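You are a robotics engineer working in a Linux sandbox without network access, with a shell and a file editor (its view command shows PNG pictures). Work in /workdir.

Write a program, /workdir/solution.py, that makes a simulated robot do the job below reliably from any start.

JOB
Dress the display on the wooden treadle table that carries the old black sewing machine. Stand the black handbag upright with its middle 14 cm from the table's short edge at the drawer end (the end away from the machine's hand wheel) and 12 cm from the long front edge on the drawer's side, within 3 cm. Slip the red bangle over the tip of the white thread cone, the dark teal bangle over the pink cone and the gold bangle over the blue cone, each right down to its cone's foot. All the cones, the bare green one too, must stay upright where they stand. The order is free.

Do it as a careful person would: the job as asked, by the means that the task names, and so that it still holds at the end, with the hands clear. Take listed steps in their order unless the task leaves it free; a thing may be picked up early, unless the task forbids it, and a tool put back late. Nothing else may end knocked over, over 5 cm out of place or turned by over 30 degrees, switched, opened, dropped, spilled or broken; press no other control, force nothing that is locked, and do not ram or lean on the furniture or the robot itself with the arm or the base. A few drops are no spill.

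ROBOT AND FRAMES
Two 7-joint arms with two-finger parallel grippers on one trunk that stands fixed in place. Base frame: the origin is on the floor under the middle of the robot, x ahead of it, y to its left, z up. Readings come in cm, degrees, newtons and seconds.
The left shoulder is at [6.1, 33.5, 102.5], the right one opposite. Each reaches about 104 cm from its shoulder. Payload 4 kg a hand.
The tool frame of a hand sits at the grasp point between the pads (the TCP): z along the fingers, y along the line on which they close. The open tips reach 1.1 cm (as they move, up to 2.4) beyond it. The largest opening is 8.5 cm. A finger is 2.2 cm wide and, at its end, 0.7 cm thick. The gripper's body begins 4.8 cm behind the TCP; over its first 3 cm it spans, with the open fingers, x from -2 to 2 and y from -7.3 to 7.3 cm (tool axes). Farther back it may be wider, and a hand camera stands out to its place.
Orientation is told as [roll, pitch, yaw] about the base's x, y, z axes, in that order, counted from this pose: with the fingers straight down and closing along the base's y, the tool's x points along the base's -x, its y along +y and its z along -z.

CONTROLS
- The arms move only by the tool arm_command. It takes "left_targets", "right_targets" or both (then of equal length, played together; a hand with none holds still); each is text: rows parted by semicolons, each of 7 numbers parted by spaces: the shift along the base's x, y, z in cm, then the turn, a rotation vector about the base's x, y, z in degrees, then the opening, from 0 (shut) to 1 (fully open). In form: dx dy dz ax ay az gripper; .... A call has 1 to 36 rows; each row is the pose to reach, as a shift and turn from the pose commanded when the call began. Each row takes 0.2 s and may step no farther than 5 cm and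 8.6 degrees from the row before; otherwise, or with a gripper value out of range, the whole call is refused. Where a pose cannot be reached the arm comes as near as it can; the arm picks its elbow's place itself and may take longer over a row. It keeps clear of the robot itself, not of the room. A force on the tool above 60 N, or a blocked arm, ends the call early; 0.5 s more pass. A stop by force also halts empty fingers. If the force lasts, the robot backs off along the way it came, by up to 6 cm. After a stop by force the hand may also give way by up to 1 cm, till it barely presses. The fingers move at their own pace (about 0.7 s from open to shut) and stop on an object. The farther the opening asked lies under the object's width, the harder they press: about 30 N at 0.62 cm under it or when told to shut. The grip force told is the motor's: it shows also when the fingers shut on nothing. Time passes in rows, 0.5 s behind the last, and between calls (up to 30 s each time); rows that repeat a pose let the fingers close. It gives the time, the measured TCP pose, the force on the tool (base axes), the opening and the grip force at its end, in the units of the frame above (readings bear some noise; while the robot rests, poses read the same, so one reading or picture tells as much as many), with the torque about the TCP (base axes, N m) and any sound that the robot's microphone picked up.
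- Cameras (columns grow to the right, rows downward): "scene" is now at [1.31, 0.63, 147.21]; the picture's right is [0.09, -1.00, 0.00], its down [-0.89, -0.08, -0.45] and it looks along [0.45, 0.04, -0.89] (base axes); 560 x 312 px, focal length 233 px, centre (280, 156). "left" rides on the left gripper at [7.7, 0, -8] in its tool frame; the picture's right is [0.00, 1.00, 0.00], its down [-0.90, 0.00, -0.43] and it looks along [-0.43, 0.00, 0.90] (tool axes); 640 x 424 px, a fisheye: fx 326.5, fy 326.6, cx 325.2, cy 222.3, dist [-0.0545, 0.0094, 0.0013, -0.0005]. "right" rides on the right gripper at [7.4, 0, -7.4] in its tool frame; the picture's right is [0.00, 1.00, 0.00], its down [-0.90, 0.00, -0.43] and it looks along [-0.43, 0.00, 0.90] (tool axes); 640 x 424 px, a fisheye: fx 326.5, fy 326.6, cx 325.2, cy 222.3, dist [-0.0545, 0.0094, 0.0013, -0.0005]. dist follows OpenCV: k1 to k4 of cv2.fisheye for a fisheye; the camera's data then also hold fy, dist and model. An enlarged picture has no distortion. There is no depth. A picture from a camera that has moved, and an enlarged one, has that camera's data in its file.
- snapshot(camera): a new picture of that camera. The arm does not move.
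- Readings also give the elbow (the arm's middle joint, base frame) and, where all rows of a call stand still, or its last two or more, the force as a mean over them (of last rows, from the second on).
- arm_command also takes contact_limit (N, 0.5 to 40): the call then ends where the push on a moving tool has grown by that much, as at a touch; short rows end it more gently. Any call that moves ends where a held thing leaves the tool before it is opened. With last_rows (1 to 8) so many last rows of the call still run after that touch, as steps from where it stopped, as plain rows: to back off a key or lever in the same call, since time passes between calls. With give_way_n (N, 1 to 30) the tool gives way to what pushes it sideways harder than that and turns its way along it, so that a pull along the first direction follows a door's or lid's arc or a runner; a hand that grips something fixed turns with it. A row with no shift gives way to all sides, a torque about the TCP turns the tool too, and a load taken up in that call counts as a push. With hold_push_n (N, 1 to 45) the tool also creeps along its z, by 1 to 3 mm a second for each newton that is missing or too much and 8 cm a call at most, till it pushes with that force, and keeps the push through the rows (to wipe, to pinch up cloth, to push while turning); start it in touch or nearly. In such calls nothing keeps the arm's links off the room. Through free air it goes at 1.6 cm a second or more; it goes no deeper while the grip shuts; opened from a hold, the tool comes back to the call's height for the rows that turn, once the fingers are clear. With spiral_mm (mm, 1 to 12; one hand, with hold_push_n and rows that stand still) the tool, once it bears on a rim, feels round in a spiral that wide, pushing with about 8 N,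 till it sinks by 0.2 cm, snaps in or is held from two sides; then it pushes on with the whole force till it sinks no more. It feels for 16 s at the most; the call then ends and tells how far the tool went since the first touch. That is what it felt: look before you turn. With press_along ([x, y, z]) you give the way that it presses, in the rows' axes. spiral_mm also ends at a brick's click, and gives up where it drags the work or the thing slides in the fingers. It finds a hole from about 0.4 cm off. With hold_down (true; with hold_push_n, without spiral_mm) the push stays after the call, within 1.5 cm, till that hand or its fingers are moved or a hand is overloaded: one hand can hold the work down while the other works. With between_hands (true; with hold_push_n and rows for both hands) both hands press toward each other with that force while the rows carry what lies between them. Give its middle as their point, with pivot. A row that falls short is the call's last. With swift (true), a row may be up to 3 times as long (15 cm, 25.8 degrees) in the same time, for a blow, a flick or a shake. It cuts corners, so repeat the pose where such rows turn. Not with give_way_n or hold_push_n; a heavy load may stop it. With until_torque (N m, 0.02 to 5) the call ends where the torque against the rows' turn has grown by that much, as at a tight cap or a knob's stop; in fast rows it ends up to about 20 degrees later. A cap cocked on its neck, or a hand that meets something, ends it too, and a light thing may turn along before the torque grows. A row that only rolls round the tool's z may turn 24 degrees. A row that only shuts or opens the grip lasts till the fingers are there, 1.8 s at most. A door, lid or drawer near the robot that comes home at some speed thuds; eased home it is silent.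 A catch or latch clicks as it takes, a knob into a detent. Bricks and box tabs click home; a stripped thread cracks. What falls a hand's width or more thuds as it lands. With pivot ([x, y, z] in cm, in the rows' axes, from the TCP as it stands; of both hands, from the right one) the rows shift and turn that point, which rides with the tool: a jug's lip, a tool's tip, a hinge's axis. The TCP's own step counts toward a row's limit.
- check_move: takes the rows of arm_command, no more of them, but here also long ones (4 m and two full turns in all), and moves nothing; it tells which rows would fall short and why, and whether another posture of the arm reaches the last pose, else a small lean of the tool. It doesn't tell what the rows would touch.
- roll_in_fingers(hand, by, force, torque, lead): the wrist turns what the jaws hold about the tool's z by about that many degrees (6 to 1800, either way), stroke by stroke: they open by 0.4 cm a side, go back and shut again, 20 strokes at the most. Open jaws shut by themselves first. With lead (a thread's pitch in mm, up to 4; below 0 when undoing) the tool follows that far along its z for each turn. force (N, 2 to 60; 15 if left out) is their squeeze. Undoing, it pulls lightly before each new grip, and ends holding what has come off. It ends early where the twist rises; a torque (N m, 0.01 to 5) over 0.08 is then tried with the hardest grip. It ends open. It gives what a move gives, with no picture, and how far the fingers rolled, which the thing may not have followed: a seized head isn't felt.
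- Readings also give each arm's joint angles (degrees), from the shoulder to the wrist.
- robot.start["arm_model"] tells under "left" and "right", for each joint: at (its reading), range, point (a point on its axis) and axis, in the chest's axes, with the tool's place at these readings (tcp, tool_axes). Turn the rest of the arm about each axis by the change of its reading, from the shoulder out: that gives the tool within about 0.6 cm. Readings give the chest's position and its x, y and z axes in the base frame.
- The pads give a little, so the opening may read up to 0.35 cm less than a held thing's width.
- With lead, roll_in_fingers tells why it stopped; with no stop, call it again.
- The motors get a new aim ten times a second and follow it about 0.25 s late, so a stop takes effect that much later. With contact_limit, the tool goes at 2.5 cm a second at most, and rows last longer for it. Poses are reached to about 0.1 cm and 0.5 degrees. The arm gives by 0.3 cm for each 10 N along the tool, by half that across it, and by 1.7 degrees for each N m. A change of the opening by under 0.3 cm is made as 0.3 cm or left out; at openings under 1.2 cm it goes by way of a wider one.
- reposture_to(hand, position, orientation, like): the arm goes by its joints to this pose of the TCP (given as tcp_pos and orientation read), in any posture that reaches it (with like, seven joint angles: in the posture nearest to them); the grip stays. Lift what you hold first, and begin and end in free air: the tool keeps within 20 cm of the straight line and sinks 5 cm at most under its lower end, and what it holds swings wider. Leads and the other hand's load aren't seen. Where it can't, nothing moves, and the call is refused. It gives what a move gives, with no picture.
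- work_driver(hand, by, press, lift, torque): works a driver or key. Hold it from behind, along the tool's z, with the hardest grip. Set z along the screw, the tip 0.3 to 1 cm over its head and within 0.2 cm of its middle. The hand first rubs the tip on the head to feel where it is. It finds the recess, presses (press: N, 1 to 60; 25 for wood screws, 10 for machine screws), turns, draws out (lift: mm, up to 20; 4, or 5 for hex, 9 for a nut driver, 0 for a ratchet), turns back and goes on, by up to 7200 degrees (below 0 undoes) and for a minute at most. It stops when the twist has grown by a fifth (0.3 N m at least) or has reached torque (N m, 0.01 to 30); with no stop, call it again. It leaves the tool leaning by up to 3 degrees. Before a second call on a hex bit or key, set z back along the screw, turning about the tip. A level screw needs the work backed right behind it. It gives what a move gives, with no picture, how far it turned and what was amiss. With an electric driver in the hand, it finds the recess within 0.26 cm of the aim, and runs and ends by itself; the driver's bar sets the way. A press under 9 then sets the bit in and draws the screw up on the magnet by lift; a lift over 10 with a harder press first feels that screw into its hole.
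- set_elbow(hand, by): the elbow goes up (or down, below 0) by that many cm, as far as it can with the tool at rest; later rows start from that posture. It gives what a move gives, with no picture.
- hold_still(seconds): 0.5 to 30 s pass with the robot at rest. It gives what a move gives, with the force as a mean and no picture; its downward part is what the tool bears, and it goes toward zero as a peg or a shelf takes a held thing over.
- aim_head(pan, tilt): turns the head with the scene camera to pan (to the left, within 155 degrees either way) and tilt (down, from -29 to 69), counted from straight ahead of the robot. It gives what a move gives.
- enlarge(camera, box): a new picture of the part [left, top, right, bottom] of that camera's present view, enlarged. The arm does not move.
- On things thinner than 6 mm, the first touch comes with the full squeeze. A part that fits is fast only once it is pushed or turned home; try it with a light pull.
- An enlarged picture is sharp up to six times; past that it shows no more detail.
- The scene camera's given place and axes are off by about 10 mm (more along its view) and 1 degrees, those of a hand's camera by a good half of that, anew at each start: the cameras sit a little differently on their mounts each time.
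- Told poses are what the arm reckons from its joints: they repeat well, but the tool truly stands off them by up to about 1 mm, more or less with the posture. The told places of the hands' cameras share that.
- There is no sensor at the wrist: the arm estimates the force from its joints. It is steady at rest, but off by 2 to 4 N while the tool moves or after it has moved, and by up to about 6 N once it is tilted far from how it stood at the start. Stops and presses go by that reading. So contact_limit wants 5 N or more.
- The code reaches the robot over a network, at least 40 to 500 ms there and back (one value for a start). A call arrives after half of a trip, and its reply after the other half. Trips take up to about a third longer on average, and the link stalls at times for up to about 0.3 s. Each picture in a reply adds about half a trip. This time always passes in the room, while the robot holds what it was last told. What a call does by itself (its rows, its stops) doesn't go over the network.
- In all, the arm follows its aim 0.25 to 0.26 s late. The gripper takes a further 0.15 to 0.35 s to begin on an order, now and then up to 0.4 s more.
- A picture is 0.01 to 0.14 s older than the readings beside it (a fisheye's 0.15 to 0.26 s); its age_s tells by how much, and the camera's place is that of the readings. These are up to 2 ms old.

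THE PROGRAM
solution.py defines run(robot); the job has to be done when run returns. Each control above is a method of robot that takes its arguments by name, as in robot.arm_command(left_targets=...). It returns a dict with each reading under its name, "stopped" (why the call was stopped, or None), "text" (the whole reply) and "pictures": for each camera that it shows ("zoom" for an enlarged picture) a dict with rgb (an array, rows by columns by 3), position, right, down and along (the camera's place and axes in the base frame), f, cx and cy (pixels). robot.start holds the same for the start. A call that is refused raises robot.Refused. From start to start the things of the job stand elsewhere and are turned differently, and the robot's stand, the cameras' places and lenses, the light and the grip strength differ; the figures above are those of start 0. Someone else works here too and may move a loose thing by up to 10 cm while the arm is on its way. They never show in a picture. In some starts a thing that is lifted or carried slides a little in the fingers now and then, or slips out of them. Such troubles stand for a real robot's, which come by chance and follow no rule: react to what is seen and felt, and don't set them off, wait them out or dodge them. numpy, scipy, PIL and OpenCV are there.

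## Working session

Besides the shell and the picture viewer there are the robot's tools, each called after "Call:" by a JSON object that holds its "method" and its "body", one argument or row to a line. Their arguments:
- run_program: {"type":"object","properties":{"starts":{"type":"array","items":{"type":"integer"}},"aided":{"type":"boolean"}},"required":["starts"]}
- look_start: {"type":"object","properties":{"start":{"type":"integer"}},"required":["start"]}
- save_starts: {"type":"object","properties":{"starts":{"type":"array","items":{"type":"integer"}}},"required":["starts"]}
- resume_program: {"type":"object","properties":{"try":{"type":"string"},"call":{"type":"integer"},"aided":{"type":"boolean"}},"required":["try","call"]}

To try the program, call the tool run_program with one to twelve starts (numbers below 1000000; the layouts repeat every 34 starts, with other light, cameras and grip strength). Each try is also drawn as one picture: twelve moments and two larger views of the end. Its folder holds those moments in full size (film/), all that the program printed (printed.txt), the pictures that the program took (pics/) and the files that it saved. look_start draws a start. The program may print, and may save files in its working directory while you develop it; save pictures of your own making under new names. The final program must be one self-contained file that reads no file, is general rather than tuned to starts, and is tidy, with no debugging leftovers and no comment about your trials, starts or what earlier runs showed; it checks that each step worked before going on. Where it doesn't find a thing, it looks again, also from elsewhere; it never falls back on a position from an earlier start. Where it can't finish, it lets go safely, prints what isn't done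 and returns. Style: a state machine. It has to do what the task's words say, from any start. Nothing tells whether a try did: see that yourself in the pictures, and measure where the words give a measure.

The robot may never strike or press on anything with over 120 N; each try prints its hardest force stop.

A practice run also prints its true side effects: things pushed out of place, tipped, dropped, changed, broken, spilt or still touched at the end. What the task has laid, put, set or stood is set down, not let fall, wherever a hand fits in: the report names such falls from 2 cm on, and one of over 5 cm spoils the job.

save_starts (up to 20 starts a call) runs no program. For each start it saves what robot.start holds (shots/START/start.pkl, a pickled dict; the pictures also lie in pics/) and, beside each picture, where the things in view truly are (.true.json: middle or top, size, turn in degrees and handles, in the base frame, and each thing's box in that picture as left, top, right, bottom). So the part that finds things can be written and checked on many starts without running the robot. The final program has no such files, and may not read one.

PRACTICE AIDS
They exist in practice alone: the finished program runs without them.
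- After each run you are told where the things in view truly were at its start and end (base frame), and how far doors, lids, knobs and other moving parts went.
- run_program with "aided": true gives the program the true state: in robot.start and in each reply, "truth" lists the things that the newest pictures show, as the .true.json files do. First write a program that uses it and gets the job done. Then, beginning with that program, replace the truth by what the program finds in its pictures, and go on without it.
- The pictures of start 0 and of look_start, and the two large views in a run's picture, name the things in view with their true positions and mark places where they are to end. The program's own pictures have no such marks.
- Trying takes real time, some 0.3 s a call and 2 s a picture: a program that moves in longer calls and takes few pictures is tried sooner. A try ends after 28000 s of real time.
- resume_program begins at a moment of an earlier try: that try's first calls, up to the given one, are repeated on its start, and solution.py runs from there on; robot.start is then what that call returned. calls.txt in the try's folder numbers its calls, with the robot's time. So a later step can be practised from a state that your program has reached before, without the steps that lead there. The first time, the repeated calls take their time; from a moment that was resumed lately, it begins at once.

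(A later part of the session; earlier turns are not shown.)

Call:
{"method": "run_program", "body": {
  "starts": [34,35,36,37,38,39],
  "aided": true
}}

```text
start 34: the program ran to its end; ended at 183 s after 94 calls; force stops 0; side effects: none; picture: runs/011_start34/film.png
truly, at the start (base frame, cm): quilted handbag middle [41.8, 4.3, 83.7], turned -68.0 degrees; treadle table top top [55.5, 3.5, 76.0], turned -70.0 degrees; bangle middle [43.3, -14.0, 76.9], turned 106.0 degrees; thread cone middle [55.5, -9.9, 81.7], turned -90.0 degrees; bangle middle [48.2, -24.8, 76.9], turned -90.0 degrees; thread cone middle [58.3, -20.6, 81.7], turned -90.0 degrees; bangle middle [51.4, -33.7, 76.9], turned -90.0 degrees; thread cone middle [63.0, -30.6, 81.7], turned -90.0 degrees; thread cone middle [53.8, 32.7, 81.7], turned -114.0 degrees; old sewing machine hand wheel middle [73.9, -13.4, 89.2], turned to -0.0 degrees (shut 0.0, open 360.0)
truly, at the end (base frame, cm): quilted handbag middle [37.7, 22.4, 83.7], turned -68.0 degrees; treadle table top top [55.5, 3.5, 76.0], turned -70.0 degrees; bangle middle [55.3, -9.9, 79.1], turned 145.0 degrees; thread cone middle [55.3, -9.9, 81.7], turned -90.0 degrees; bangle middle [58.2, -20.6, 79.0], turned -45.0 degrees; thread cone middle [58.2, -20.6, 81.7], turned -90.0 degrees; bangle middle [63.1, -30.5, 79.1], turned -95.0 degrees; thread cone middle [63.1, -30.6, 81.7], turned -90.0 degrees; thread cone middle [53.8, 32.7, 81.7], turned -114.0 degrees; old sewing machine hand wheel middle [73.9, -13.4, 89.2], turned to -0.0 degrees (shut 0.0, open 360.0)
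truly, parts that move: old sewing machine hand wheel turns from 0 (shut) to 360 (open) degrees: -0 at the start, -0 to -0 on the way, -0 at the end; treadle table drawer slides from 0 (shut) to 225 (open) mm: 0 at the start, 0 to 0 on the way, 0 at the end; treadle table flywheel turns from 0 (shut) to 360 (open) degrees: -0 at the start, -0 to -0 on the way, -0 at the end
The display is dressed.
time 182.8 attempts [1, 1, 1, 1] cpu 22

start 35: the program ran to its end; ended at 180 s after 92 calls; force stops 0; side effects: none; picture: runs/011_start35/film.png
truly, at the start (base frame, cm): quilted handbag middle [50.5, 15.2, 83.7], turned -68.0 degrees; treadle table top top [65.5, 13.5, 76.0], turned -70.0 degrees; bangle middle [52.7, -4.2, 76.9], turned -90.0 degrees; thread cone middle [63.3, 1.8, 81.7], turned -90.0 degrees; bangle middle [56.0, -13.1, 76.9], turned -90.0 degrees; thread cone middle [65.5, -9.3, 81.7], turned -33.0 degrees; bangle middle [59.2, -22.0, 76.9], turned -90.0 degrees; thread cone middle [71.6, -19.3, 81.7], turned -106.0 degrees; thread cone middle [44.1, 39.7, 81.7], turned -174.0 degrees
truly, at the end (base frame, cm): quilted handbag middle [48.1, 31.8, 83.7], turned -158.0 degrees; treadle table top top [65.5, 13.5, 76.0], turned -70.0 degrees; bangle middle [63.3, 1.8, 79.2], turned -100.0 degrees; thread cone middle [63.3, 1.8, 81.7], turned -90.0 degrees; bangle middle [65.5, -9.3, 79.1], turned -35.0 degrees; thread cone middle [65.5, -9.3, 81.7], turned -33.0 degrees; bangle middle [71.6, -19.3, 79.2], turned -81.0 degrees; thread cone middle [71.6, -19.3, 81.7], turned -106.0 degrees; thread cone middle [44.1, 39.7, 81.7], turned -174.0 degrees; old sewing machine hand wheel middle [83.9, -3.4, 89.2],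 turned to -0.0 degrees (shut 0.0, open 360.0)
truly, parts that move: treadle table drawer slides from 0 (shut) to 225 (open) mm: 0 at the start, 0 to 0 on the way, 0 at the end; old sewing machine hand wheel turns from 0 (shut) to 360 (open) degrees: -0 at the start, -0 to -0 on the way, -0 at the end; treadle table flywheel turns from 0 (shut) to 360 (open) degrees: -0 at the start, -0 to -0 on the way, -0 at the end
The display is dressed.
time 179.6 attempts [1, 1, 1, 1] cpu 21

start 36: the program ran to its end; ended at 194 s after 92 calls; force stops 0; side effects: none; picture: runs/011_start36/film.png
truly, at the start (base frame, cm): quilted handbag middle [47.6, 3.9, 83.7], turned -68.0 degrees; treadle table top top [60.5, 3.5, 76.0], turned -70.0 degrees; bangle middle [49.9, -15.5, 76.9], turned -90.0 degrees; thread cone middle [60.5, -9.5, 81.7], turned -90.0 degrees; bangle middle [53.2, -24.4, 76.9], turned -90.0 degrees; thread cone middle [63.3, -20.2, 81.7], turned -90.0 degrees; bangle middle [56.4, -33.4, 76.9], turned -90.0 degrees; thread cone middle [66.7, -29.3, 81.7], turned 91.0 degrees; thread cone middle [49.9, 22.0, 81.7], turned 132.0 degrees; old sewing machine hand wheel middle [78.9, -13.4, 89.2], turned to -0.0 degrees (shut 0.0, open 360.0)
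truly, at the end (base frame, cm): quilted handbag middle [41.4, 22.0, 83.7], turned -88.0 degrees; treadle table top top [60.5, 3.5, 76.0], turned -70.0 degrees; bangle middle [60.4, -9.5, 79.0], turned -75.0 degrees; thread cone middle [60.4, -9.5, 81.7], turned -90.0 degrees; bangle middle [63.4, -20.2, 79.2], turned -156.0 degrees; thread cone middle [63.4, -20.2, 81.7], turned -90.0 degrees; bangle middle [66.8, -29.2, 79.2], turned -50.0 degrees; thread cone middle [66.8, -29.2, 81.7], turned 91.0 degrees; thread cone middle [49.9, 22.0, 81.7], turned 132.0 degrees; old sewing machine hand wheel middle [78.9, -13.4, 89.2], turned to -0.0 degrees (shut 0.0, open 360.0)
truly, parts that move: old sewing machine hand wheel turns from 0 (shut) to 360 (open) degrees: -0 at the start, -0 to -0 on the way, -0 at the end; treadle table drawer slides from 0 (shut) to 225 (open) mm: 0 at the start, 0 to 0 on the way, 0 at the end; treadle table flywheel turns from 0 (shut) to 360 (open) degrees: -0 at the start, -0 to -0 on the way, -0 at the end
The display is dressed.
time 193.4 attempts [1, 1, 1, 1] cpu 23

start 37: the program ran to its end; ended at 21 s after 14 calls; force stops 0; side effects: none; picture: runs/011_start37/film.png
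truly, at the start (base frame, cm): quilted handbag middle [51.2, 15.2, 83.7], turned -68.0 degrees; treadle table top top [65.5, 13.5, 76.0], turned -70.0 degrees; bangle middle [53.5, -4.2, 76.9], turned -90.0 degrees; thread cone middle [64.1, 1.8, 81.7], turned -90.0 degrees; bangle middle [56.7, -13.1, 76.9], turned -90.0 degrees; thread cone middle [66.9, -8.9, 81.7], turned -90.0 degrees; bangle middle [60.9, -22.9, 76.9], turned 98.0 degrees; thread cone middle [71.6, -18.9, 81.7], turned -90.0 degrees; thread cone middle [61.1, 36.2, 81.7], turned 109.0 degrees
truly, at the end (base frame, cm): quilted handbag middle [51.2, 15.2, 83.7], turned -68.0 degrees; treadle table top top [65.5, 13.5, 76.0], turned -70.0 degrees; bangle middle [53.5, -4.2, 76.9], turned -90.0 degrees; thread cone middle [64.1, 1.8, 81.7], turned -90.0 degrees; bangle middle [56.7, -13.1, 76.9], turned -90.0 degrees; thread cone middle [66.9, -8.9, 81.7], turned -90.0 degrees; bangle middle [60.9, -22.9, 76.9], turned 98.0 degrees; thread cone middle [71.6, -18.9, 81.7], turned -90.0 degrees; thread cone middle [61.1, 36.2, 81.7], turned 109.0 degrees; old sewing machine hand wheel middle [83.9, -3.4, 89.2], turned to -0.0 degrees (shut 0.0, open 360.0)
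truly, parts that move: old sewing machine hand wheel turns from 0 (shut) to 360 (open) degrees: -0 at the start, -0 to -0 on the way, -0 at the end
left hand, on its way: the arm fell short
left hand, on its way: the arm fell short
right hand, on its way: the arm fell short
right hand, on its way: the arm fell short
right hand, on its way: the arm fell short
right hand, on its way: the arm fell short
The table's edges were not found.
left hand, on its way: the arm fell short
right hand, on its way: the arm fell short
Not done: bag, red, teal, gold
time 20.8 attempts [0, 0, 0, 0] cpu 8

start 38: the program ran to its end; ended at 187 s after 91 calls; force stops 0; side effects: none; picture: runs/011_start38/film.png
truly, at the start (base frame, cm): quilted handbag middle [43.3, 16.6, 83.7], turned -68.0 degrees; treadle table top top [55.5, 13.5, 76.0], turned -70.0 degrees; bangle middle [44.8, -3.7, 76.9], turned -6.0 degrees; thread cone middle [55.5, 0.2, 81.7], turned -90.0 degrees; bangle middle [48.2, -14.7, 76.9], turned -90.0 degrees; thread cone middle [59.9, -8.6, 81.7], turned -164.0 degrees; bangle middle [51.4, -23.7, 76.9], turned -90.0 degrees; thread cone middle [63.0, -20.5, 81.7], turned -90.0 degrees; thread cone middle [47.1, 36.2, 81.7], turned -174.0 degrees; old sewing machine hand wheel middle [73.9, -3.4, 89.2], turned to -0.0 degrees (shut 0.0, open 360.0)
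truly, at the end (base frame, cm): quilted handbag middle [37.8, 32.5, 83.7], turned -68.0 degrees; treadle table top top [55.5, 13.5, 76.0], turned -70.0 degrees; bangle middle [55.6, 0.1, 79.0], turned -31.0 degrees; thread cone middle [55.6, 0.1, 81.7], turned -90.0 degrees; bangle middle [59.9, -8.6, 79.1], turned -26.0 degrees; thread cone middle [59.9, -8.6, 81.7], turned -164.0 degrees; bangle middle [63.1, -20.5, 79.2], turned -115.0 degrees; thread cone middle [63.1, -20.5, 81.7], turned -90.0 degrees; thread cone middle [47.1, 36.2, 81.7], turned -174.0 degrees; old sewing machine hand wheel middle [73.9, -3.4, 89.2], turned to -0.0 degrees (shut 0.0, open 360.0)
truly, parts that move: old sewing machine hand wheel turns from 0 (shut) to 360 (open) degrees: -0 at the start, -0 to -0 on the way, -0 at the end; treadle table drawer slides from 0 (shut) to 225 (open) mm: 0 at the start, 0 to 0 on the way, 0 at the end; treadle table flywheel turns from 0 (shut) to 360 (open) degrees: -0 at the start, -0 to -0 on the way, -0 at the end
The display is dressed.
time 186.8 attempts [1, 1, 1, 1] cpu 21

start 39: the program ran to its end; ended at 189 s after 92 calls; force stops 0; side effects: none; picture: runs/011_start39/film.png
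truly, at the start (base frame, cm): quilted handbag middle [48.3, 13.5, 83.7], turned -68.0 degrees; treadle table top top [60.5, 13.5, 76.0], turned -70.0 degrees; bangle middle [49.9, -5.6, 76.9], turned -90.0 degrees; thread cone middle [60.5, 0.4, 81.7], turned -90.0 degrees; bangle middle [53.2, -14.5, 76.9], turned -90.0 degrees; thread cone middle [63.4, -8.7, 81.7], turned -15.0 degrees; bangle middle [56.4, -23.5, 76.9], turned -90.0 degrees; thread cone middle [66.2, -19.7, 81.7], turned -122.0 degrees; thread cone middle [55.0, 44.8, 81.7], turned -85.0 degrees
truly, at the end (base frame, cm): quilted handbag middle [42.8, 32.5, 83.7], turned -68.0 degrees; treadle table top top [60.5, 13.5, 76.0], turned -70.0 degrees; bangle middle [60.5, 0.5, 79.1], turned -131.0 degrees; thread cone middle [60.5, 0.4, 81.7], turned -90.0 degrees; bangle middle [63.5, -8.8, 79.2], turned -141.0 degrees; thread cone middle [63.5, -8.8, 81.7], turned -15.0 degrees; bangle middle [66.4, -19.8, 79.1], turned -96.0 degrees; thread cone middle [66.4, -19.8, 81.7], turned -122.0 degrees; thread cone middle [55.0, 44.8, 81.7], turned -85.0 degrees; old sewing machine hand wheel middle [78.9, -3.4, 89.2], turned to -0.0 degrees (shut 0.0, open 360.0)
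truly, parts that move: treadle table drawer slides from 0 (shut) to 225 (open) mm: 0 at the start, 0 to 0 on the way, 0 at the end; old sewing machine hand wheel turns from 0 (shut) to 360 (open) degrees: -0 at the start, -0 to -0 on the way, -0 at the end; treadle table flywheel turns from 0 (shut) to 360 (open) degrees: -0 at the start, -0 to -0 on the way, -0 at the end
The display is dressed.
time 188.6 attempts [1, 1, 1, 1] cpu 21
```

```bash
cd /workdir && ls && ls src runs shots 2>/dev/null | head -150 && cat build.sh && cat src/a_head.py
```

```text
build.sh
helpers_dev.py
lib.py
my
pics
runs
sheet.py
shots
solution.py
src
start0
t_bag.py
t_bag2.py
t_cal.py
t_cal2.py
t_col.py
t_false.py
t_hold.py
t_id.py
t_plan.py
t_see.py
t_shape.py
t_track.py
t_view.py
tr.py
runs:
002_start1
004_start0
005_start0
006_start0
007_start0
008_start1
008_start14
008_start23
008_start33
008_start7
008_start9
009_start23
009_start33
010_start40
010_start48
010_start56
010_start59
010_start67
010_start72
011_start34
011_start35
011_start36
011_start37
011_start38
011_start39

shots:
0
1
10
11
12
13
14
15
16
17
18
19
2
20
21
22
23
24
25
26
27
28
29
3
30
31
32
33
4
5
6
7
8
9

src:
a_head.py
b_see.py
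c_plan.py
d_hand.py
dev_truth.py
e_job.py
z_dev.py
#!/bin/sh
cd /workdir; cat src/a_head.py src/b_see.py src/c_plan.py src/d_hand.py src/e_job.py > my/final.py
if [ "$1" = dev ]; then cat my/final.py src/z_dev.py > solution.py; else cp my/final.py solution.py; fi
python3 -c "import ast;ast.parse(open('solution.py').read())"; wc -l solution.py
"""Dresses the display on the treadle table: the handbag to its place, three bangles onto their cones.

The left hand carries the bag just above the table. The right hand takes each bangle across its
outside, leaning so far that the cone passes in front of the palm, and lowers it till it sits.
Everything is found by fitting known shapes to the pictures; the same fit calibrates the cameras.

Lengths are in cm and angles in degrees. A pose is (x, y, z, roll, pitch, yaw), of a thing's foot or
of a hand's TCP. The table's frame has its origin in the middle of the top, x toward the hand wheel's
end and y toward the back.
"""
import itertools

import cv2
import numpy as np
from scipy import ndimage, sparse
from scipy.sparse.csgraph import dijkstra
from scipy.spatial import ConvexHull
from scipy.spatial.transform import Rotation

UP = np.array([0.0, 0.0, 1.0])

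# Shapes of the things.
TABLE_HEIGHT = 76.0
TABLE_HALF = np.array([38.0, 22.0])
WOOD_HALF = np.array([37.3, 21.2])
BAG_HALF, BAG_HEIGHT = np.array([11.75, 3.5]), 15.5
BAG_CORNERS = [(9.85, -1.6, 1.8, 1.8), (9.85, 1.6, 1.8, 1.8), (9.85, 1.6, 13.85, 1.8),  # the body's and the flap's,
               (10.3, -2.75, 14.55, 1.2), (10.8, -3.6, 6.0, 0.3)]  # at one end: middle and radius of the rounding
RING_RADIUS, RING_HEIGHT = 3.5, 1.8
RING_SECTION = np.array([(3.1, 0.0), (3.35, 0.0), (3.47, 0.5), (3.5, 0.9), (3.47, 1.3), (3.35, 1.8), (3.1, 1.8)])
RING_SEAT = 2.15  # height at which a bangle's bore meets the foot of a cone
CONE_RADIUS, CONE_HEIGHT = 3.2, 11.5
MACHINE = np.array([[(-16.5, 22.8), (2.5, 20.5), (-5.0, 1.6)],  # bed, body and hand wheel, in the table's frame
                    [(-16.5, 20.0), (6.0, 16.0), (-5.0, 20.0)],
                    [(20.0, 29.0), (4.3, 18.7), (-5.0, 20.5)]])

# The job.
BAG_GOAL = np.array([14.0, 12.0]) - TABLE_HALF
BAG_TOLERANCE = 2.4
PAIRS = {"red": "white", "teal": "pink", "gold": "blue"}
RINGS = tuple(PAIRS)
CONES = (*PAIRS.values(), "green")
THINGS = ("bag", *CONES, *RINGS)

# The robot.
FULL_OPENING, RING_OPENING, RELEASE_OPENING, HELD_OPENING = 8.5, 8.1, 7.7, 6.95
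PAD_CORNER = np.array([-1.1, 0.0, 1.6])  # lowest point of a leaning hand, in the tool frame
RIGHT_SHOULDER = np.array([6.1, -33.5, 102.5])
WRIST_BACK = 31.0
LEANING_POSTURE = [10.0, 25.0, 0.0, 125.0, 10.0, -20.0, -10.0]  # leaves the leaning right hand room to turn

# How things are held and carried.
RING_TILT = 48.0
RING_GRIP_HEIGHT = 0.25
RING_CARRY_HEIGHT = CONE_HEIGHT + 2.1
BAG_GRIP_HEIGHT, BAG_LIFT = 13.7, 1.5
MAX_ATTEMPTS, MAX_SEARCHES, MAX_TROUBLES = 9, 6, 40

# Shares of an outline that lie on edges in a picture.
SURE, FAIR, POOR = 0.72, 0.55, 0.25

# Poses of the hands in the table's frame.
PARKING = {"left": (-36, -16, 42, 0, 10, 130), "right": (42, -18, 32, 0, 35, -90)}
SURVEY = [("left", (-22, -8, 32, 0, 10, 160)), ("left", (-16, -16, 30, 0, 25, 250)),
          ("right", (22, -11, 23, 0, 25, 20)), ("right", (24, -14, 20, 0, 48, -35)),
          ("right", (26, -21, 21, 0, 35, -90)), ("right", (24, -9, 24, 0, 25, -170))]
LOOK_ROUND = [[SURVEY[4], SURVEY[0]], [SURVEY[2], SURVEY[1]], [SURVEY[5], ("left", (-8, -10, 30, 0, 10, 100))]]


# ---------------------------------------------------------------------------- geometry

def turn_z(degrees):
    c, s = np.cos(np.radians(degrees)), np.sin(np.radians(degrees))
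    return np.array([[c, -s, 0.0], [s, c, 0.0], [0.0, 0.0, 1.0]])


def thing_axes(pose):
    return Rotation.from_euler("xyz", pose[3:], degrees=True).as_matrix()


def tool_axes(pose):
    return thing_axes(pose) @ np.diag([-1.0, 1.0, -1.0])


def shifted(pose, shift):
    return np.concatenate([pose[:3] + shift, pose[3:]])


def apart(one, other):
    """Level distance between two poses or points."""
    return np.hypot(one[0] - other[0], one[1] - other[1])


def wrap(degrees, period=360.0):
    return (degrees + period / 2) % period - period / 2


def unit(vectors):
    return vectors / np.linalg.norm(vectors, axis=-1, keepdims=True)


def ramp(values, low, high):
    return np.clip((values - low) / (high - low), 0.0, 1.0)


def circle(radius, height, count=40):
    angles = np.arange(count) * 2 * np.pi / count
    return np.stack([radius * np.cos(angles), radius * np.sin(angles), np.full(count, height)], -1)


def grid_points(half, step, height):
    x, y = np.meshgrid(*(np.arange(-round(h / step), round(h / step) + 1) * step for h in half))
    return np.stack([x, y, np.full(x.shape, height)], -1)


def centred(half):
    return np.stack([-half, half], -1)


def box_distance(points, box):
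    """Signed distance from points to a box given as (from, to) for each axis."""
    excess = np.maximum(box[:, 0] - points, points - box[:, 1])
    return np.linalg.norm(np.maximum(excess, 0), axis=-1) + np.minimum(excess.max(-1), 0)


def box_surface(box, step):
    grid = np.stack(np.meshgrid(*[np.linspace(a, b, int(np.ceil((b - a) / step)) + 1) for a, b in box],
                                indexing="ij"), -1)
    shell = np.ones(grid.shape[:3], bool)
    shell[1:-1, 1:-1, 1:-1] = False
    return grid[shell]


def shape_distance(name, points):
    """Signed distance from points, given in a thing's own frame, to that thing."""
    radial, height = np.hypot(points[..., 0], points[..., 1]), points[..., 2]
    if name in CONES:
        radius = np.interp(height, [0.5, 10.0, CONE_HEIGHT], [CONE_RADIUS, 1.85, 1.0])
        sideways, above = radial - radius, height - CONE_HEIGHT
    elif name in RINGS:
        sideways, above = np.abs(radial - RING_RADIUS + 0.22) - 0.22, np.abs(height - RING_HEIGHT / 2) - RING_HEIGHT / 2
    else:
        sideways, above = box_distance(points[..., :2], centred(BAG_HALF)), height - BAG_HEIGHT
    return np.where((sideways > 0) & (above > 0), np.hypot(sideways, above), np.maximum(sideways, above))


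def finger_boxes(opening):
    """The pads, fingers, knuckles and palm as boxes in the tool frame."""
    inner = opening / 2
    finger = np.array([[(-1.1, 1.1), (inner, inner + 0.7), (-2.3, 1.5)],
                       [(-1.1, 1.1), (inner + 0.7, inner + 1.4), (-2.5, 0.9)],
                       [(-1.4, 1.4), (inner - 0.8, 7.3), (-4.8, -2.5)]])
    other = finger.copy()
    other[:, 1] = -finger[:, 1, ::-1]
    return [*finger, *other, np.array([(-1.6, 1.6), (-7.3, 7.3), (-9.5, -4.8)])]


def hand_surface(opening):
    """Points all over the hand, with its wrist and the housings on it, in the tool frame."""
    housings = np.array([[(-3.7, 3.7), (-3.7, 3.7), (-WRIST_BACK, -9.5)],
                         [(-5.3, -2.7), (-2.5, 2.5), (-12.3, -7.6)],
                         [(6.3, 9.8), (-1.7, 1.7), (-11.5, -7.7)],
                         [(3.7, 8.1), (-4.8, 4.8), (-17.7, -13.0)]])
    return np.vstack([box_surface(box, 0.6) for box in finger_boxes(opening)]
                     + [box_surface(box, 1.5) for box in housings])


class World:
    """What is known of the table, of the things on it and of the cameras' mounting errors."""

    def __init__(self):
        self.table = None
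        self.things = {}
        self.errors = {camera: np.zeros(6) for camera in ("left", "right", "scene")}

    def numbers(self, key):
        return self.table if key == "table" else self.errors[key] if key in self.errors else self.things[key]

    def to_table(self, points):
        return (np.asarray(points) - self.table[:3]) @ turn_z(self.table[5])

    def from_table(self, points):
        return np.asarray(points, float) @ turn_z(self.table[5]).T + self.table[:3]

    def pose_from_table(self, pose):
        return np.array([*self.from_table(pose[:3]), pose[3], pose[4], pose[5] + self.table[5]])

    def height(self, pose):
        return pose[2] - self.table[2]

    def missing(self):
        return [name for name in THINGS if name not in self.things]

    def distance_to(self, name, points):
        return shape_distance(name, (points - self.things[name][:3]) @ thing_axes(self.things[name]))

    def distance(self, points, skip=()):
        """Distance from each point to the nearest of the machine and the known things."""
        local = self.to_table(points)
        return np.min([box_distance(local, box) for box in MACHINE]
                      + [self.distance_to(name, points) for name in self.things if name not in skip], axis=0)

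    def clearance(self, surface, pose, skip=()):
        """The room left round a surface that is given in the tool frame, with the hand at a pose."""
        return self.distance(pose[:3] + surface @ tool_axes(pose).T, skip).min()

    def seat(self, cone):
        """The pose of a bangle that sits on a cone."""
        return np.array([*(self.things[cone][:3] + RING_SEAT * UP), 0.0, 0.0, 0.0])

    def cone_under(self, ring):
        """The cone that stands inside a bangle, if any."""
        return next((cone for cone in CONES
                     if cone in self.things and apart(self.things[ring], self.things[cone]) < 2.0), None)
```

```bash
cd /workdir && cat src/b_see.py
```

```text
# ---------------------------------------------------------------------------- seeing

class View:
    """A picture with its camera and, for a hand's camera, the fingers that are in it."""

    def __init__(self, camera, picture, hand=None):
        self.camera, self.picture = camera, picture
        self.told_axes = np.array([picture[key] for key in ("right", "down", "along")])
        self.rgb = cv2.GaussianBlur(picture["rgb"].astype(np.float32), (0, 0), 0.6) + 4.0
        warmth = np.log(self.rgb[..., 0] / self.rgb[..., 2])
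        self.woody = (ramp(warmth, 0.4, 0.55) * ramp(warmth, 1.3, 1.1) * ramp(self.rgb[..., 0], 50, 80))
        self.fingers = []
        if hand is not None:
            self.fingers = [hand.pose[:3] + box_surface(box, 1.0) @ tool_axes(hand.pose).T
                            for box in finger_boxes(hand.opening)]

    def place(self, world):
        error = world.errors[self.camera]
        turn = Rotation.from_rotvec(error[3:] @ self.told_axes, degrees=True)
        return self.picture["position"] + error[:3] @ self.told_axes, turn.apply(self.told_axes)

    def project(self, world, points):
        eye, axes = self.place(world)
        x, y, z = np.moveaxis((points - eye) @ axes.T, -1, 0)
        if self.picture.get("model") == "fisheye":
            radial = np.hypot(x, y) + 1e-9
            angle = np.arctan2(radial, z)
            scale = angle * np.polyval([*self.picture["dist"][::-1], 1.0], angle ** 2) / radial
        else:
            scale = 1.0 / np.maximum(z, 1e-2)
        return np.stack([self.picture["cx"] + self.picture["f"] * x * scale,
                         self.picture["cy"] + self.picture.get("fy", self.picture["f"]) * y * scale],
                        -1).astype(np.float32)

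    def sample(self, world, image, points):
        """Values of an image at a two-dimensional array of points."""
        return cv2.remap(image, self.project(world, points), None, cv2.INTER_LINEAR)

    def usable(self, world):
        """One where the picture shows the room, zero on the fingers and at the rim."""
        mask = np.zeros(self.rgb.shape[:2], np.float32)
        mask[3:-3, 3:-3] = 1.0
        if self.picture.get("model") == "fisheye":
            rows, columns = np.indices(mask.shape)
            mask *= np.hypot(columns - self.picture["cx"], rows - self.picture["cy"]) < 0.97 * self.picture["f"]
        for points in self.fingers:
            cv2.fillConvexPoly(mask, cv2.convexHull(self.project(world, points).astype(np.int32)), 0.0)
        return cv2.erode(mask, np.ones((5, 5)))

    def balance(self, world):
        """Scales the colours so that the table's wood reads one in each channel."""
        points = world.from_table(grid_points(WOOD_HALF, 0.5, 0.0))
        colours = self.sample(world, self.rgb, points)[self.sample(world, self.woody, points) > 0.9]
        self.rgb /= np.median(colours if len(colours) > 50 else self.rgb.reshape(-1, 3), axis=0)


def chroma(colours):
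    """Brightness, redness, blueness, greyness and tint (pink above zero, green below), all zero for the wood."""
    logs = np.log(np.maximum(colours, 1e-2))
    light = logs[..., 1]
    red, blue = logs[..., 0] - light, logs[..., 2] - light
    return light, red, blue, 1.76 * blue - 1.29 * red, 0.81 * red + 0.59 * blue


def likeness(surface, colours):
    """How much colours look like a surface, from zero to one."""
    light, red, blue, grey, tint = chroma(colours)
    rules = {
        "table": lambda: (ramp(grey, 0.8, 0.35), ramp(np.abs(tint), 0.2, 0.1), ramp(light, -1.0, -0.5)),
        "bag": lambda: (ramp(light, -0.25, -0.8), np.maximum(ramp(grey, 0.0, 0.45), 0.7 * ramp(light, -0.7, -1.3)),
                        ramp(grey, 1.9, 1.5)),
        "tip": lambda: (ramp(light, -0.4, 0.6), ramp(grey, 0.1, 0.6), ramp(tint, 0.2, 0.05)),
        "white": lambda: (ramp(grey, 0.2, 0.7), ramp(light, -0.8, -0.4), ramp(tint, 0.22, 0.12)),
        "pink": lambda: (ramp(tint, 0.08, 0.22), ramp(blue, 0.05, 0.22), ramp(red, 0.45, 0.3)),
        "blue": lambda: (ramp(grey, 1.1, 1.7), ramp(blue, 0.45, 0.62)),
        "green": lambda: (ramp(tint, -0.05, -0.15), ramp(red, -0.02, -0.1), ramp(light, -0.1, -0.4),
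                          ramp(grey, 0.7, 0.4)),
        "red": lambda: (ramp(red, 0.17, 0.55),),
        "teal": lambda: (np.maximum(ramp(tint, -0.04, -0.22), 0.7 * ramp(light, -0.4, -1.1)), ramp(red, 0.2, 0.0)),
        "gold": lambda: (np.maximum(ramp(tint, -0.03, -0.15), ramp(blue, -0.08, -0.3)), ramp(red, 0.45, 0.25),
                         ramp(red, -0.5, -0.3)),
    }
    return np.min(rules[surface](), axis=0).astype(np.float32)


def silhouette(points, eye, spacing):
    """Evenly spaced points on a convex body's outline, with outward normals across the line of sight."""
    rays = points - eye
    along = unit(rays.mean(0))
    across = unit(np.cross(along, [0.6, 0.8, 0.0]))
    flat = rays @ np.stack([across, np.cross(along, across)], 1) / np.maximum(rays @ along, 1e-2)[:, None]
    corners = points[ConvexHull(flat, qhull_options="QJ").vertices]
    sides = np.roll(corners, -1, 0) - corners
    normals = np.cross(sides, unit(corners - eye))
    lengths = np.linalg.norm(normals, axis=1)
    ends = np.cumsum(lengths)
    stations = np.arange(spacing / 2, ends[-1], spacing)
    side = np.searchsorted(ends, stations)
    return corners[side] + sides[side] * (1 - (ends[side] - stations) / lengths[side])[:, None], unit(normals[side])


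def ring_outline(eye, side):
    """The outer (side 1) or the inner (side -1) outline of a bangle."""
    outward = circle(1.0, 0.0, 44)
    sight = RING_SECTION - np.stack([outward @ eye, np.full(len(outward), eye[2])], -1)[:, None]
    radius, height = RING_SECTION[np.argmax(side * np.arctan2(sight[..., 0], -sight[..., 1]), axis=1)].T
    points = outward * radius[:, None] + UP * height[:, None]
    return points, side * unit(np.cross(points - eye, np.cross(UP, outward)))


def outlines(name, eye, raised):
    """A thing's outlines from an eye, in the thing's frame: (surface, points, normals) for each."""
    if name in RINGS:  # the inside of a raised bangle mirrors whatever is under it
        return [(name, *ring_outline(eye, side)) for side in ((1,) if raised else (1, -1))]
    if name in CONES:
        foot, shoulder, tip = circle(3.0, 0.55), circle(1.85, 10.0), circle(1.0, CONE_HEIGHT)
        if name == "white":  # its thread is not told from the card core
            foot, tip = circle(3.1, 0.1), np.vstack([shoulder, tip])
        return [(name, *silhouette(np.vstack([foot, shoulder]), eye, 0.45)), ("tip", *silhouette(tip, eye, 0.35))]
    if name == "table":
        corners = np.array(list(itertools.product(*centred(WOOD_HALF), [0.0])))
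        return [(name, *silhouette(corners, eye, 1.2))]
    ball = np.vstack([circle(np.cos(a), np.sin(a), 12) for a in np.radians([-60, -30, 0, 30, 60])] + [UP, -UP])
    corners = [[end * x, y, z] + radius * ball for x, y, z, radius in BAG_CORNERS for end in (-1.0, 1.0)]
    points, normals = silhouette(np.vstack(corners), eye, 0.8)
    upper = points[:, 2] > 4.0  # the bag's foot merges with its shadow
    return [(name, points[upper], normals[upper])]


def edges(world, view, name, reach):
    """Looks for a thing's edges within reach of its expected outline.

    Returns, for the outline's points that are in sight, the points, their normals, how far out the
    edge lies (NaN where there is none) and the size of a pixel there; then the share in sight.
    """
    pose = world.numbers(name)
    axes, eye = thing_axes(pose), view.place(world)[0]
    usable, found, total = view.usable(world), [], 0
    for surface, points, normals in outlines(name, (eye - pose[:3]) @ axes, world.height(pose) > 1.9):
        points, normals = points @ axes.T + pose[:3], normals @ axes.T
        total += len(points)
        ranges = np.linalg.norm(eye - points, axis=1)
        stations = np.minimum(np.arange(0.7, 28.0, 0.7), ranges[:, None])
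        paths = points[:, None] + unit(eye - points)[:, None] * stations[..., None]
        clear = (view.sample(world, usable, points[None])[0] > 0.9) & (world.distance(paths, [name]).min(1) > 0.25)
        if not clear.any():
            continue
        points, normals, pixel = points[clear], normals[clear], ranges[clear] / view.picture["f"]
        step = np.median(pixel) / 2
        offsets = np.arange(-int(reach / step) - 8, int(reach / step) + 9) * step
        lines = points[:, None] + normals[:, None] * offsets[:, None]
        colours = view.sample(world, view.rgb, lines)
        fall = -ndimage.gaussian_filter1d(likeness(surface, colours), 3.0, axis=1, order=1) * 7.5
        slope = np.linalg.norm(ndimage.gaussian_filter1d(colours, 1.2, axis=1, order=1), axis=2)
        score = np.sqrt(slope) * np.maximum(fall, 0) * np.exp(-0.3 * (offsets / max(reach, 4 * step)) ** 2)
        score *= view.sample(world, usable, lines)
        best = score[:, 4:-4].argmax(1) + 4
        rows = np.arange(len(best))
        before, peak, after = (score[rows, best + k] for k in (-1, 0, 1))
        shift = offsets[best] + step * 0.5 * (after - before) / np.maximum(2 * peak - before - after, 1e-9)
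        real = (fall[rows, best] > 0.15) & (peak > before) & (peak > after)
        found.append((points, normals, np.where(real, shift, np.nan), pixel))
    if not found:
        return np.zeros((0, 3)), np.zeros((0, 3)), np.zeros(0), np.zeros(0), 0.0
    points, normals, shifts, pixel = (np.concatenate(column) for column in zip(*found))
    return points, normals, shifts, pixel, len(points) / total


def fit(world, views, freedom, reaches):
    """Moves things and cameras till the outlines lie on the edges in the pictures.

    freedom gives, for each thing or camera that may move, the spread of each of its six numbers.
    """
    slots = {key: slice(6 * k, 6 * k + 6) for k, key in enumerate(freedom)}
    stiffness = 1.0 / np.maximum(np.concatenate(list(freedom.values())), 1e-4) ** 2
    moved = np.zeros(len(stiffness))
    shapes = [key for key in freedom if key not in world.errors]
    for reach in reaches:
        blocks, misses, spreads = [], [], []
        for view, name in itertools.product(views, shapes):
            *columns, _ = edges(world, view, name, reach)
            points, normals, shifts, pixel = (column[np.isfinite(columns[2])] for column in columns)
            block = np.zeros((len(points), len(moved)))
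            block[:, slots[name]] = np.hstack([normals, np.radians(np.cross(points - world.numbers(name)[:3], normals))])
            if view.camera in slots:
                levers = np.radians(np.cross(points - view.place(world)[0], normals))
                block[:, slots[view.camera]] = -np.hstack([normals @ view.told_axes.T, levers @ view.told_axes.T])
            blocks.append(block)
            misses.append(shifts)
            spreads.append(np.hypot(pixel, 0.08))
        matrix, miss, spread = np.vstack(blocks), np.concatenate(misses), np.concatenate(spreads)
        change = np.zeros(len(moved))
        for width in np.geomspace(reach, reach / 4, 8):
            weights = 1.0 / (spread * (1 + ((miss - matrix @ change) / np.maximum(width, spread)) ** 2)) ** 2
            change = np.linalg.solve((matrix.T * weights) @ matrix + np.diag(stiffness),
                                     (matrix.T * weights) @ miss - stiffness * moved)
        moved += change
        for key, slot in slots.items():
            world.numbers(key)[:] += change[slot]


def agreement(world, views, name):
    """The share of a thing's outline in sight that lies on an edge, and how many outlines' worth is in sight."""
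    hits, count, sight = 0, 0, 0.0
    for view in views:
        _, _, shifts, pixel, share = edges(world, view, name, 0.4)
        hits += np.sum(np.abs(shifts) < (0.25 if name in ("bag", "table") else 0.1) + 1.2 * pixel)
        count, sight = count + len(shifts), sight + share
    return hits / max(count, 1), sight


def overhead(world, views, images, points):
    """The mean of the views' images at a grid of points; NaN where no view shows a point."""
    total, weight = np.zeros(points.shape[:2], np.float32), np.zeros(points.shape[:2], np.float32)
    for view, image in zip(views, images):
        trust = view.sample(world, view.usable(world), points) / np.sum((points - view.place(world)[0]) ** 2, -1)
        total += trust * view.sample(world, image, points)
        weight += trust
    return np.where(weight > 0, total / np.maximum(weight, 1e-9), np.nan)


def mean_over(image, mask):
    """For each place, the mean of an image under a mask, leaving out what is not seen."""
    kernel = (mask / mask.sum()).astype(np.float32)
    seen = cv2.filter2D(np.isfinite(image).astype(np.float32), -1, kernel, borderType=cv2.BORDER_CONSTANT)
    return cv2.filter2D(np.nan_to_num(image), -1, kernel, borderType=cv2.BORDER_CONSTANT) / np.maximum(seen, 0.5)


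def find_table(world, views):
    """A rough pose of the table from the wood around the machine's bed, or None."""
    points = grid_points((70.0, 100.0), 1.0, TABLE_HEIGHT) + [70.0, 0.0, 0.0]
    wood = overhead(world, views, [view.woody for view in views], points)
    offsets, best = grid_points((50.0, 50.0), 1.0, 0.0), (0.35, None)
    for yaw in np.arange(-180.0, 180.0, 3.0):
        local = (offsets @ turn_z(yaw))[..., :2]
        rim, bed = box_distance(local, centred(WOOD_HALF)), box_distance(local, MACHINE[0, :2]) < 0
        score = (mean_over(wood, (rim < 0) & ~bed) - mean_over(wood, (rim > 0) & (rim < 6)) - 0.3 * mean_over(wood, bed))
        if score.max() > best[0]:
            best = (score.max(), np.array([*points.reshape(-1, 3)[score.argmax()], 0.0, 0.0, yaw]))
    return best[1]


def guesses(world, views, name, count=3):
    """The likeliest poses for a thing that stands on the table, from where its colour fills its shape."""
    step = 0.25 if name in RINGS else 0.5
    heights = (1.2,) if name in RINGS else (1.0, 4.0, 7.0, 9.5) if name in CONES else (1.0, 8.0, 14.5)
    images = [likeness(name, view.rgb) for view in views]
    layers = [overhead(world, views, images, world.from_table(grid_points(TABLE_HALF + 6, step, h))) for h in heights]
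    floor = grid_points(TABLE_HALF + 6, step, 0.0)
    allowed = box_distance(floor[..., :2], centred(TABLE_HALF)) < 0
    if name not in RINGS:
        allowed &= box_distance(floor[..., :2], MACHINE[0, :2]) > 2.0
    turns = np.arange(-90.0, 90.0, 6.0) if name == "bag" else [0.0]
    scores = []
    for turn in turns:
        cuts = [grid_points((15.0, 15.0) if name == "bag" else (5.0, 5.0), step, h) @ turn_z(turn) for h in heights]
        gaps = [shape_distance(name, cut) for cut in cuts]
        filled = np.array([mean_over(layer, gap < 0) for layer, gap in zip(layers, gaps)])
        around = mean_over(layers[-1], (gaps[-1] > 0.5) & (gaps[-1] < (1.2 if name in RINGS else 2.5)))
        scores.append((filled.mean(0) + filled.min(0) - (2.0 if name in RINGS else 1.0) * around) * allowed)
    score, turn = np.max(scores, axis=0), np.asarray(turns)[np.argmax(scores, axis=0)]
    poses = []
    while len(poses) < count and score.max() > 0.15:
        at = np.unravel_index(score.argmax(), score.shape)
        yaw = world.table[5] + turn[at] if name == "bag" else 0.0
        poses.append(np.array([*world.from_table(floor[at]), 0.0, 0.0, yaw]))
        score = score * (np.linalg.norm(floor - floor[at], axis=-1) > 2.5)
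    return poses


def standing(name):
    """The freedom of a thing that stands on the table."""
    return [2.0, 2.0, 0.0, 0.0, 0.0, 10.0 if name == "bag" else 0.0]


def try_pose(world, views, name, pose, freedom, reaches=(1.0, 0.5, 0.3)):
    """Fits a thing from a pose. Returns its agreement, how much of it is in sight and the fitted pose."""
    world.things[name] = pose.copy()
    fit(world, views, {name: freedom}, reaches)
    return (*agreement(world, views, name), world.things.pop(name))


def locate(world, views, name):
    """Searches the pictures for a thing. Returns the agreement and the pose of the best find."""
    finds = [try_pose(world, views, name, pose, standing(name)) for pose in guesses(world, views, name)]
    if name in RINGS:
        if finds and max(find[0] for find in finds) < SURE and len(views) > 1:
            finds += [try_pose(world, views, name, shifted(find[2], 0.7 * UP), [2, 2, 1, 15, 15, 0], (1.5, 1, 1, 0.5, 0.3))
                      for find in finds[:2]]
        finds += [try_pose(world, views, name, world.seat(cone), [0.1, 0.1, 0, 0, 0, 0], (0.4,))
                  for cone in CONES if cone in world.things]
    rivals = [pose for other, pose in world.things.items() if (other in RINGS) == (name in RINGS)]
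    finds = [(quality - 0.15 * (np.hypot(*pose[3:5]) > 1), pose) for quality, sight, pose in finds
             if sight > 0.3 and all(apart(pose, rival) > 2.0 for rival in rivals)]
    return max(finds, key=lambda find: find[0], default=(0.0, None))


def track(world, views, name, tolerance):
    """Brings a thing's pose up to date, or forgets it if it is gone. Tells whether anything changed."""
    known, quality, sight, pose = world.things.get(name), 0.0, 1.0, None
    if known is not None:
        if agreement(world, views, name)[1] < 0.3:
            return False
        quality, sight, pose = try_pose(world, views, name, known, standing(name), (0.8, 0.4))
    if quality < SURE:
        better, elsewhere = locate(world, views, name)
        if better > max(quality + 0.15, FAIR):
            quality, pose = better, elsewhere
    if known is not None and quality < POOR and sight > 0.4:
        return True
    moved = quality > FAIR and (known is None or apart(pose, known) > tolerance or abs(pose[5] - known[5]) > 6 * tolerance)
    if moved or known is not None:
        world.things[name] = pose if moved else known
    return moved


def calibrate(world, views):
    """Fits the table, everything on it and the hands' cameras to pictures from several sides."""
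    frame = {"table": [3.0, 3.0, 0.0, 0.0, 0.0, 3.0], "left": [0.8] * 6, "right": [0.8] * 6}
    fit(world, views, frame, (4.0, 2.5, 1.5, 0.8))
    for name in THINGS:
        track(world, views, name, 0.0)
    fit(world, views, {**frame, **{name: standing(name) for name in world.things}}, (0.8, 0.5, 0.3, 0.3))
```

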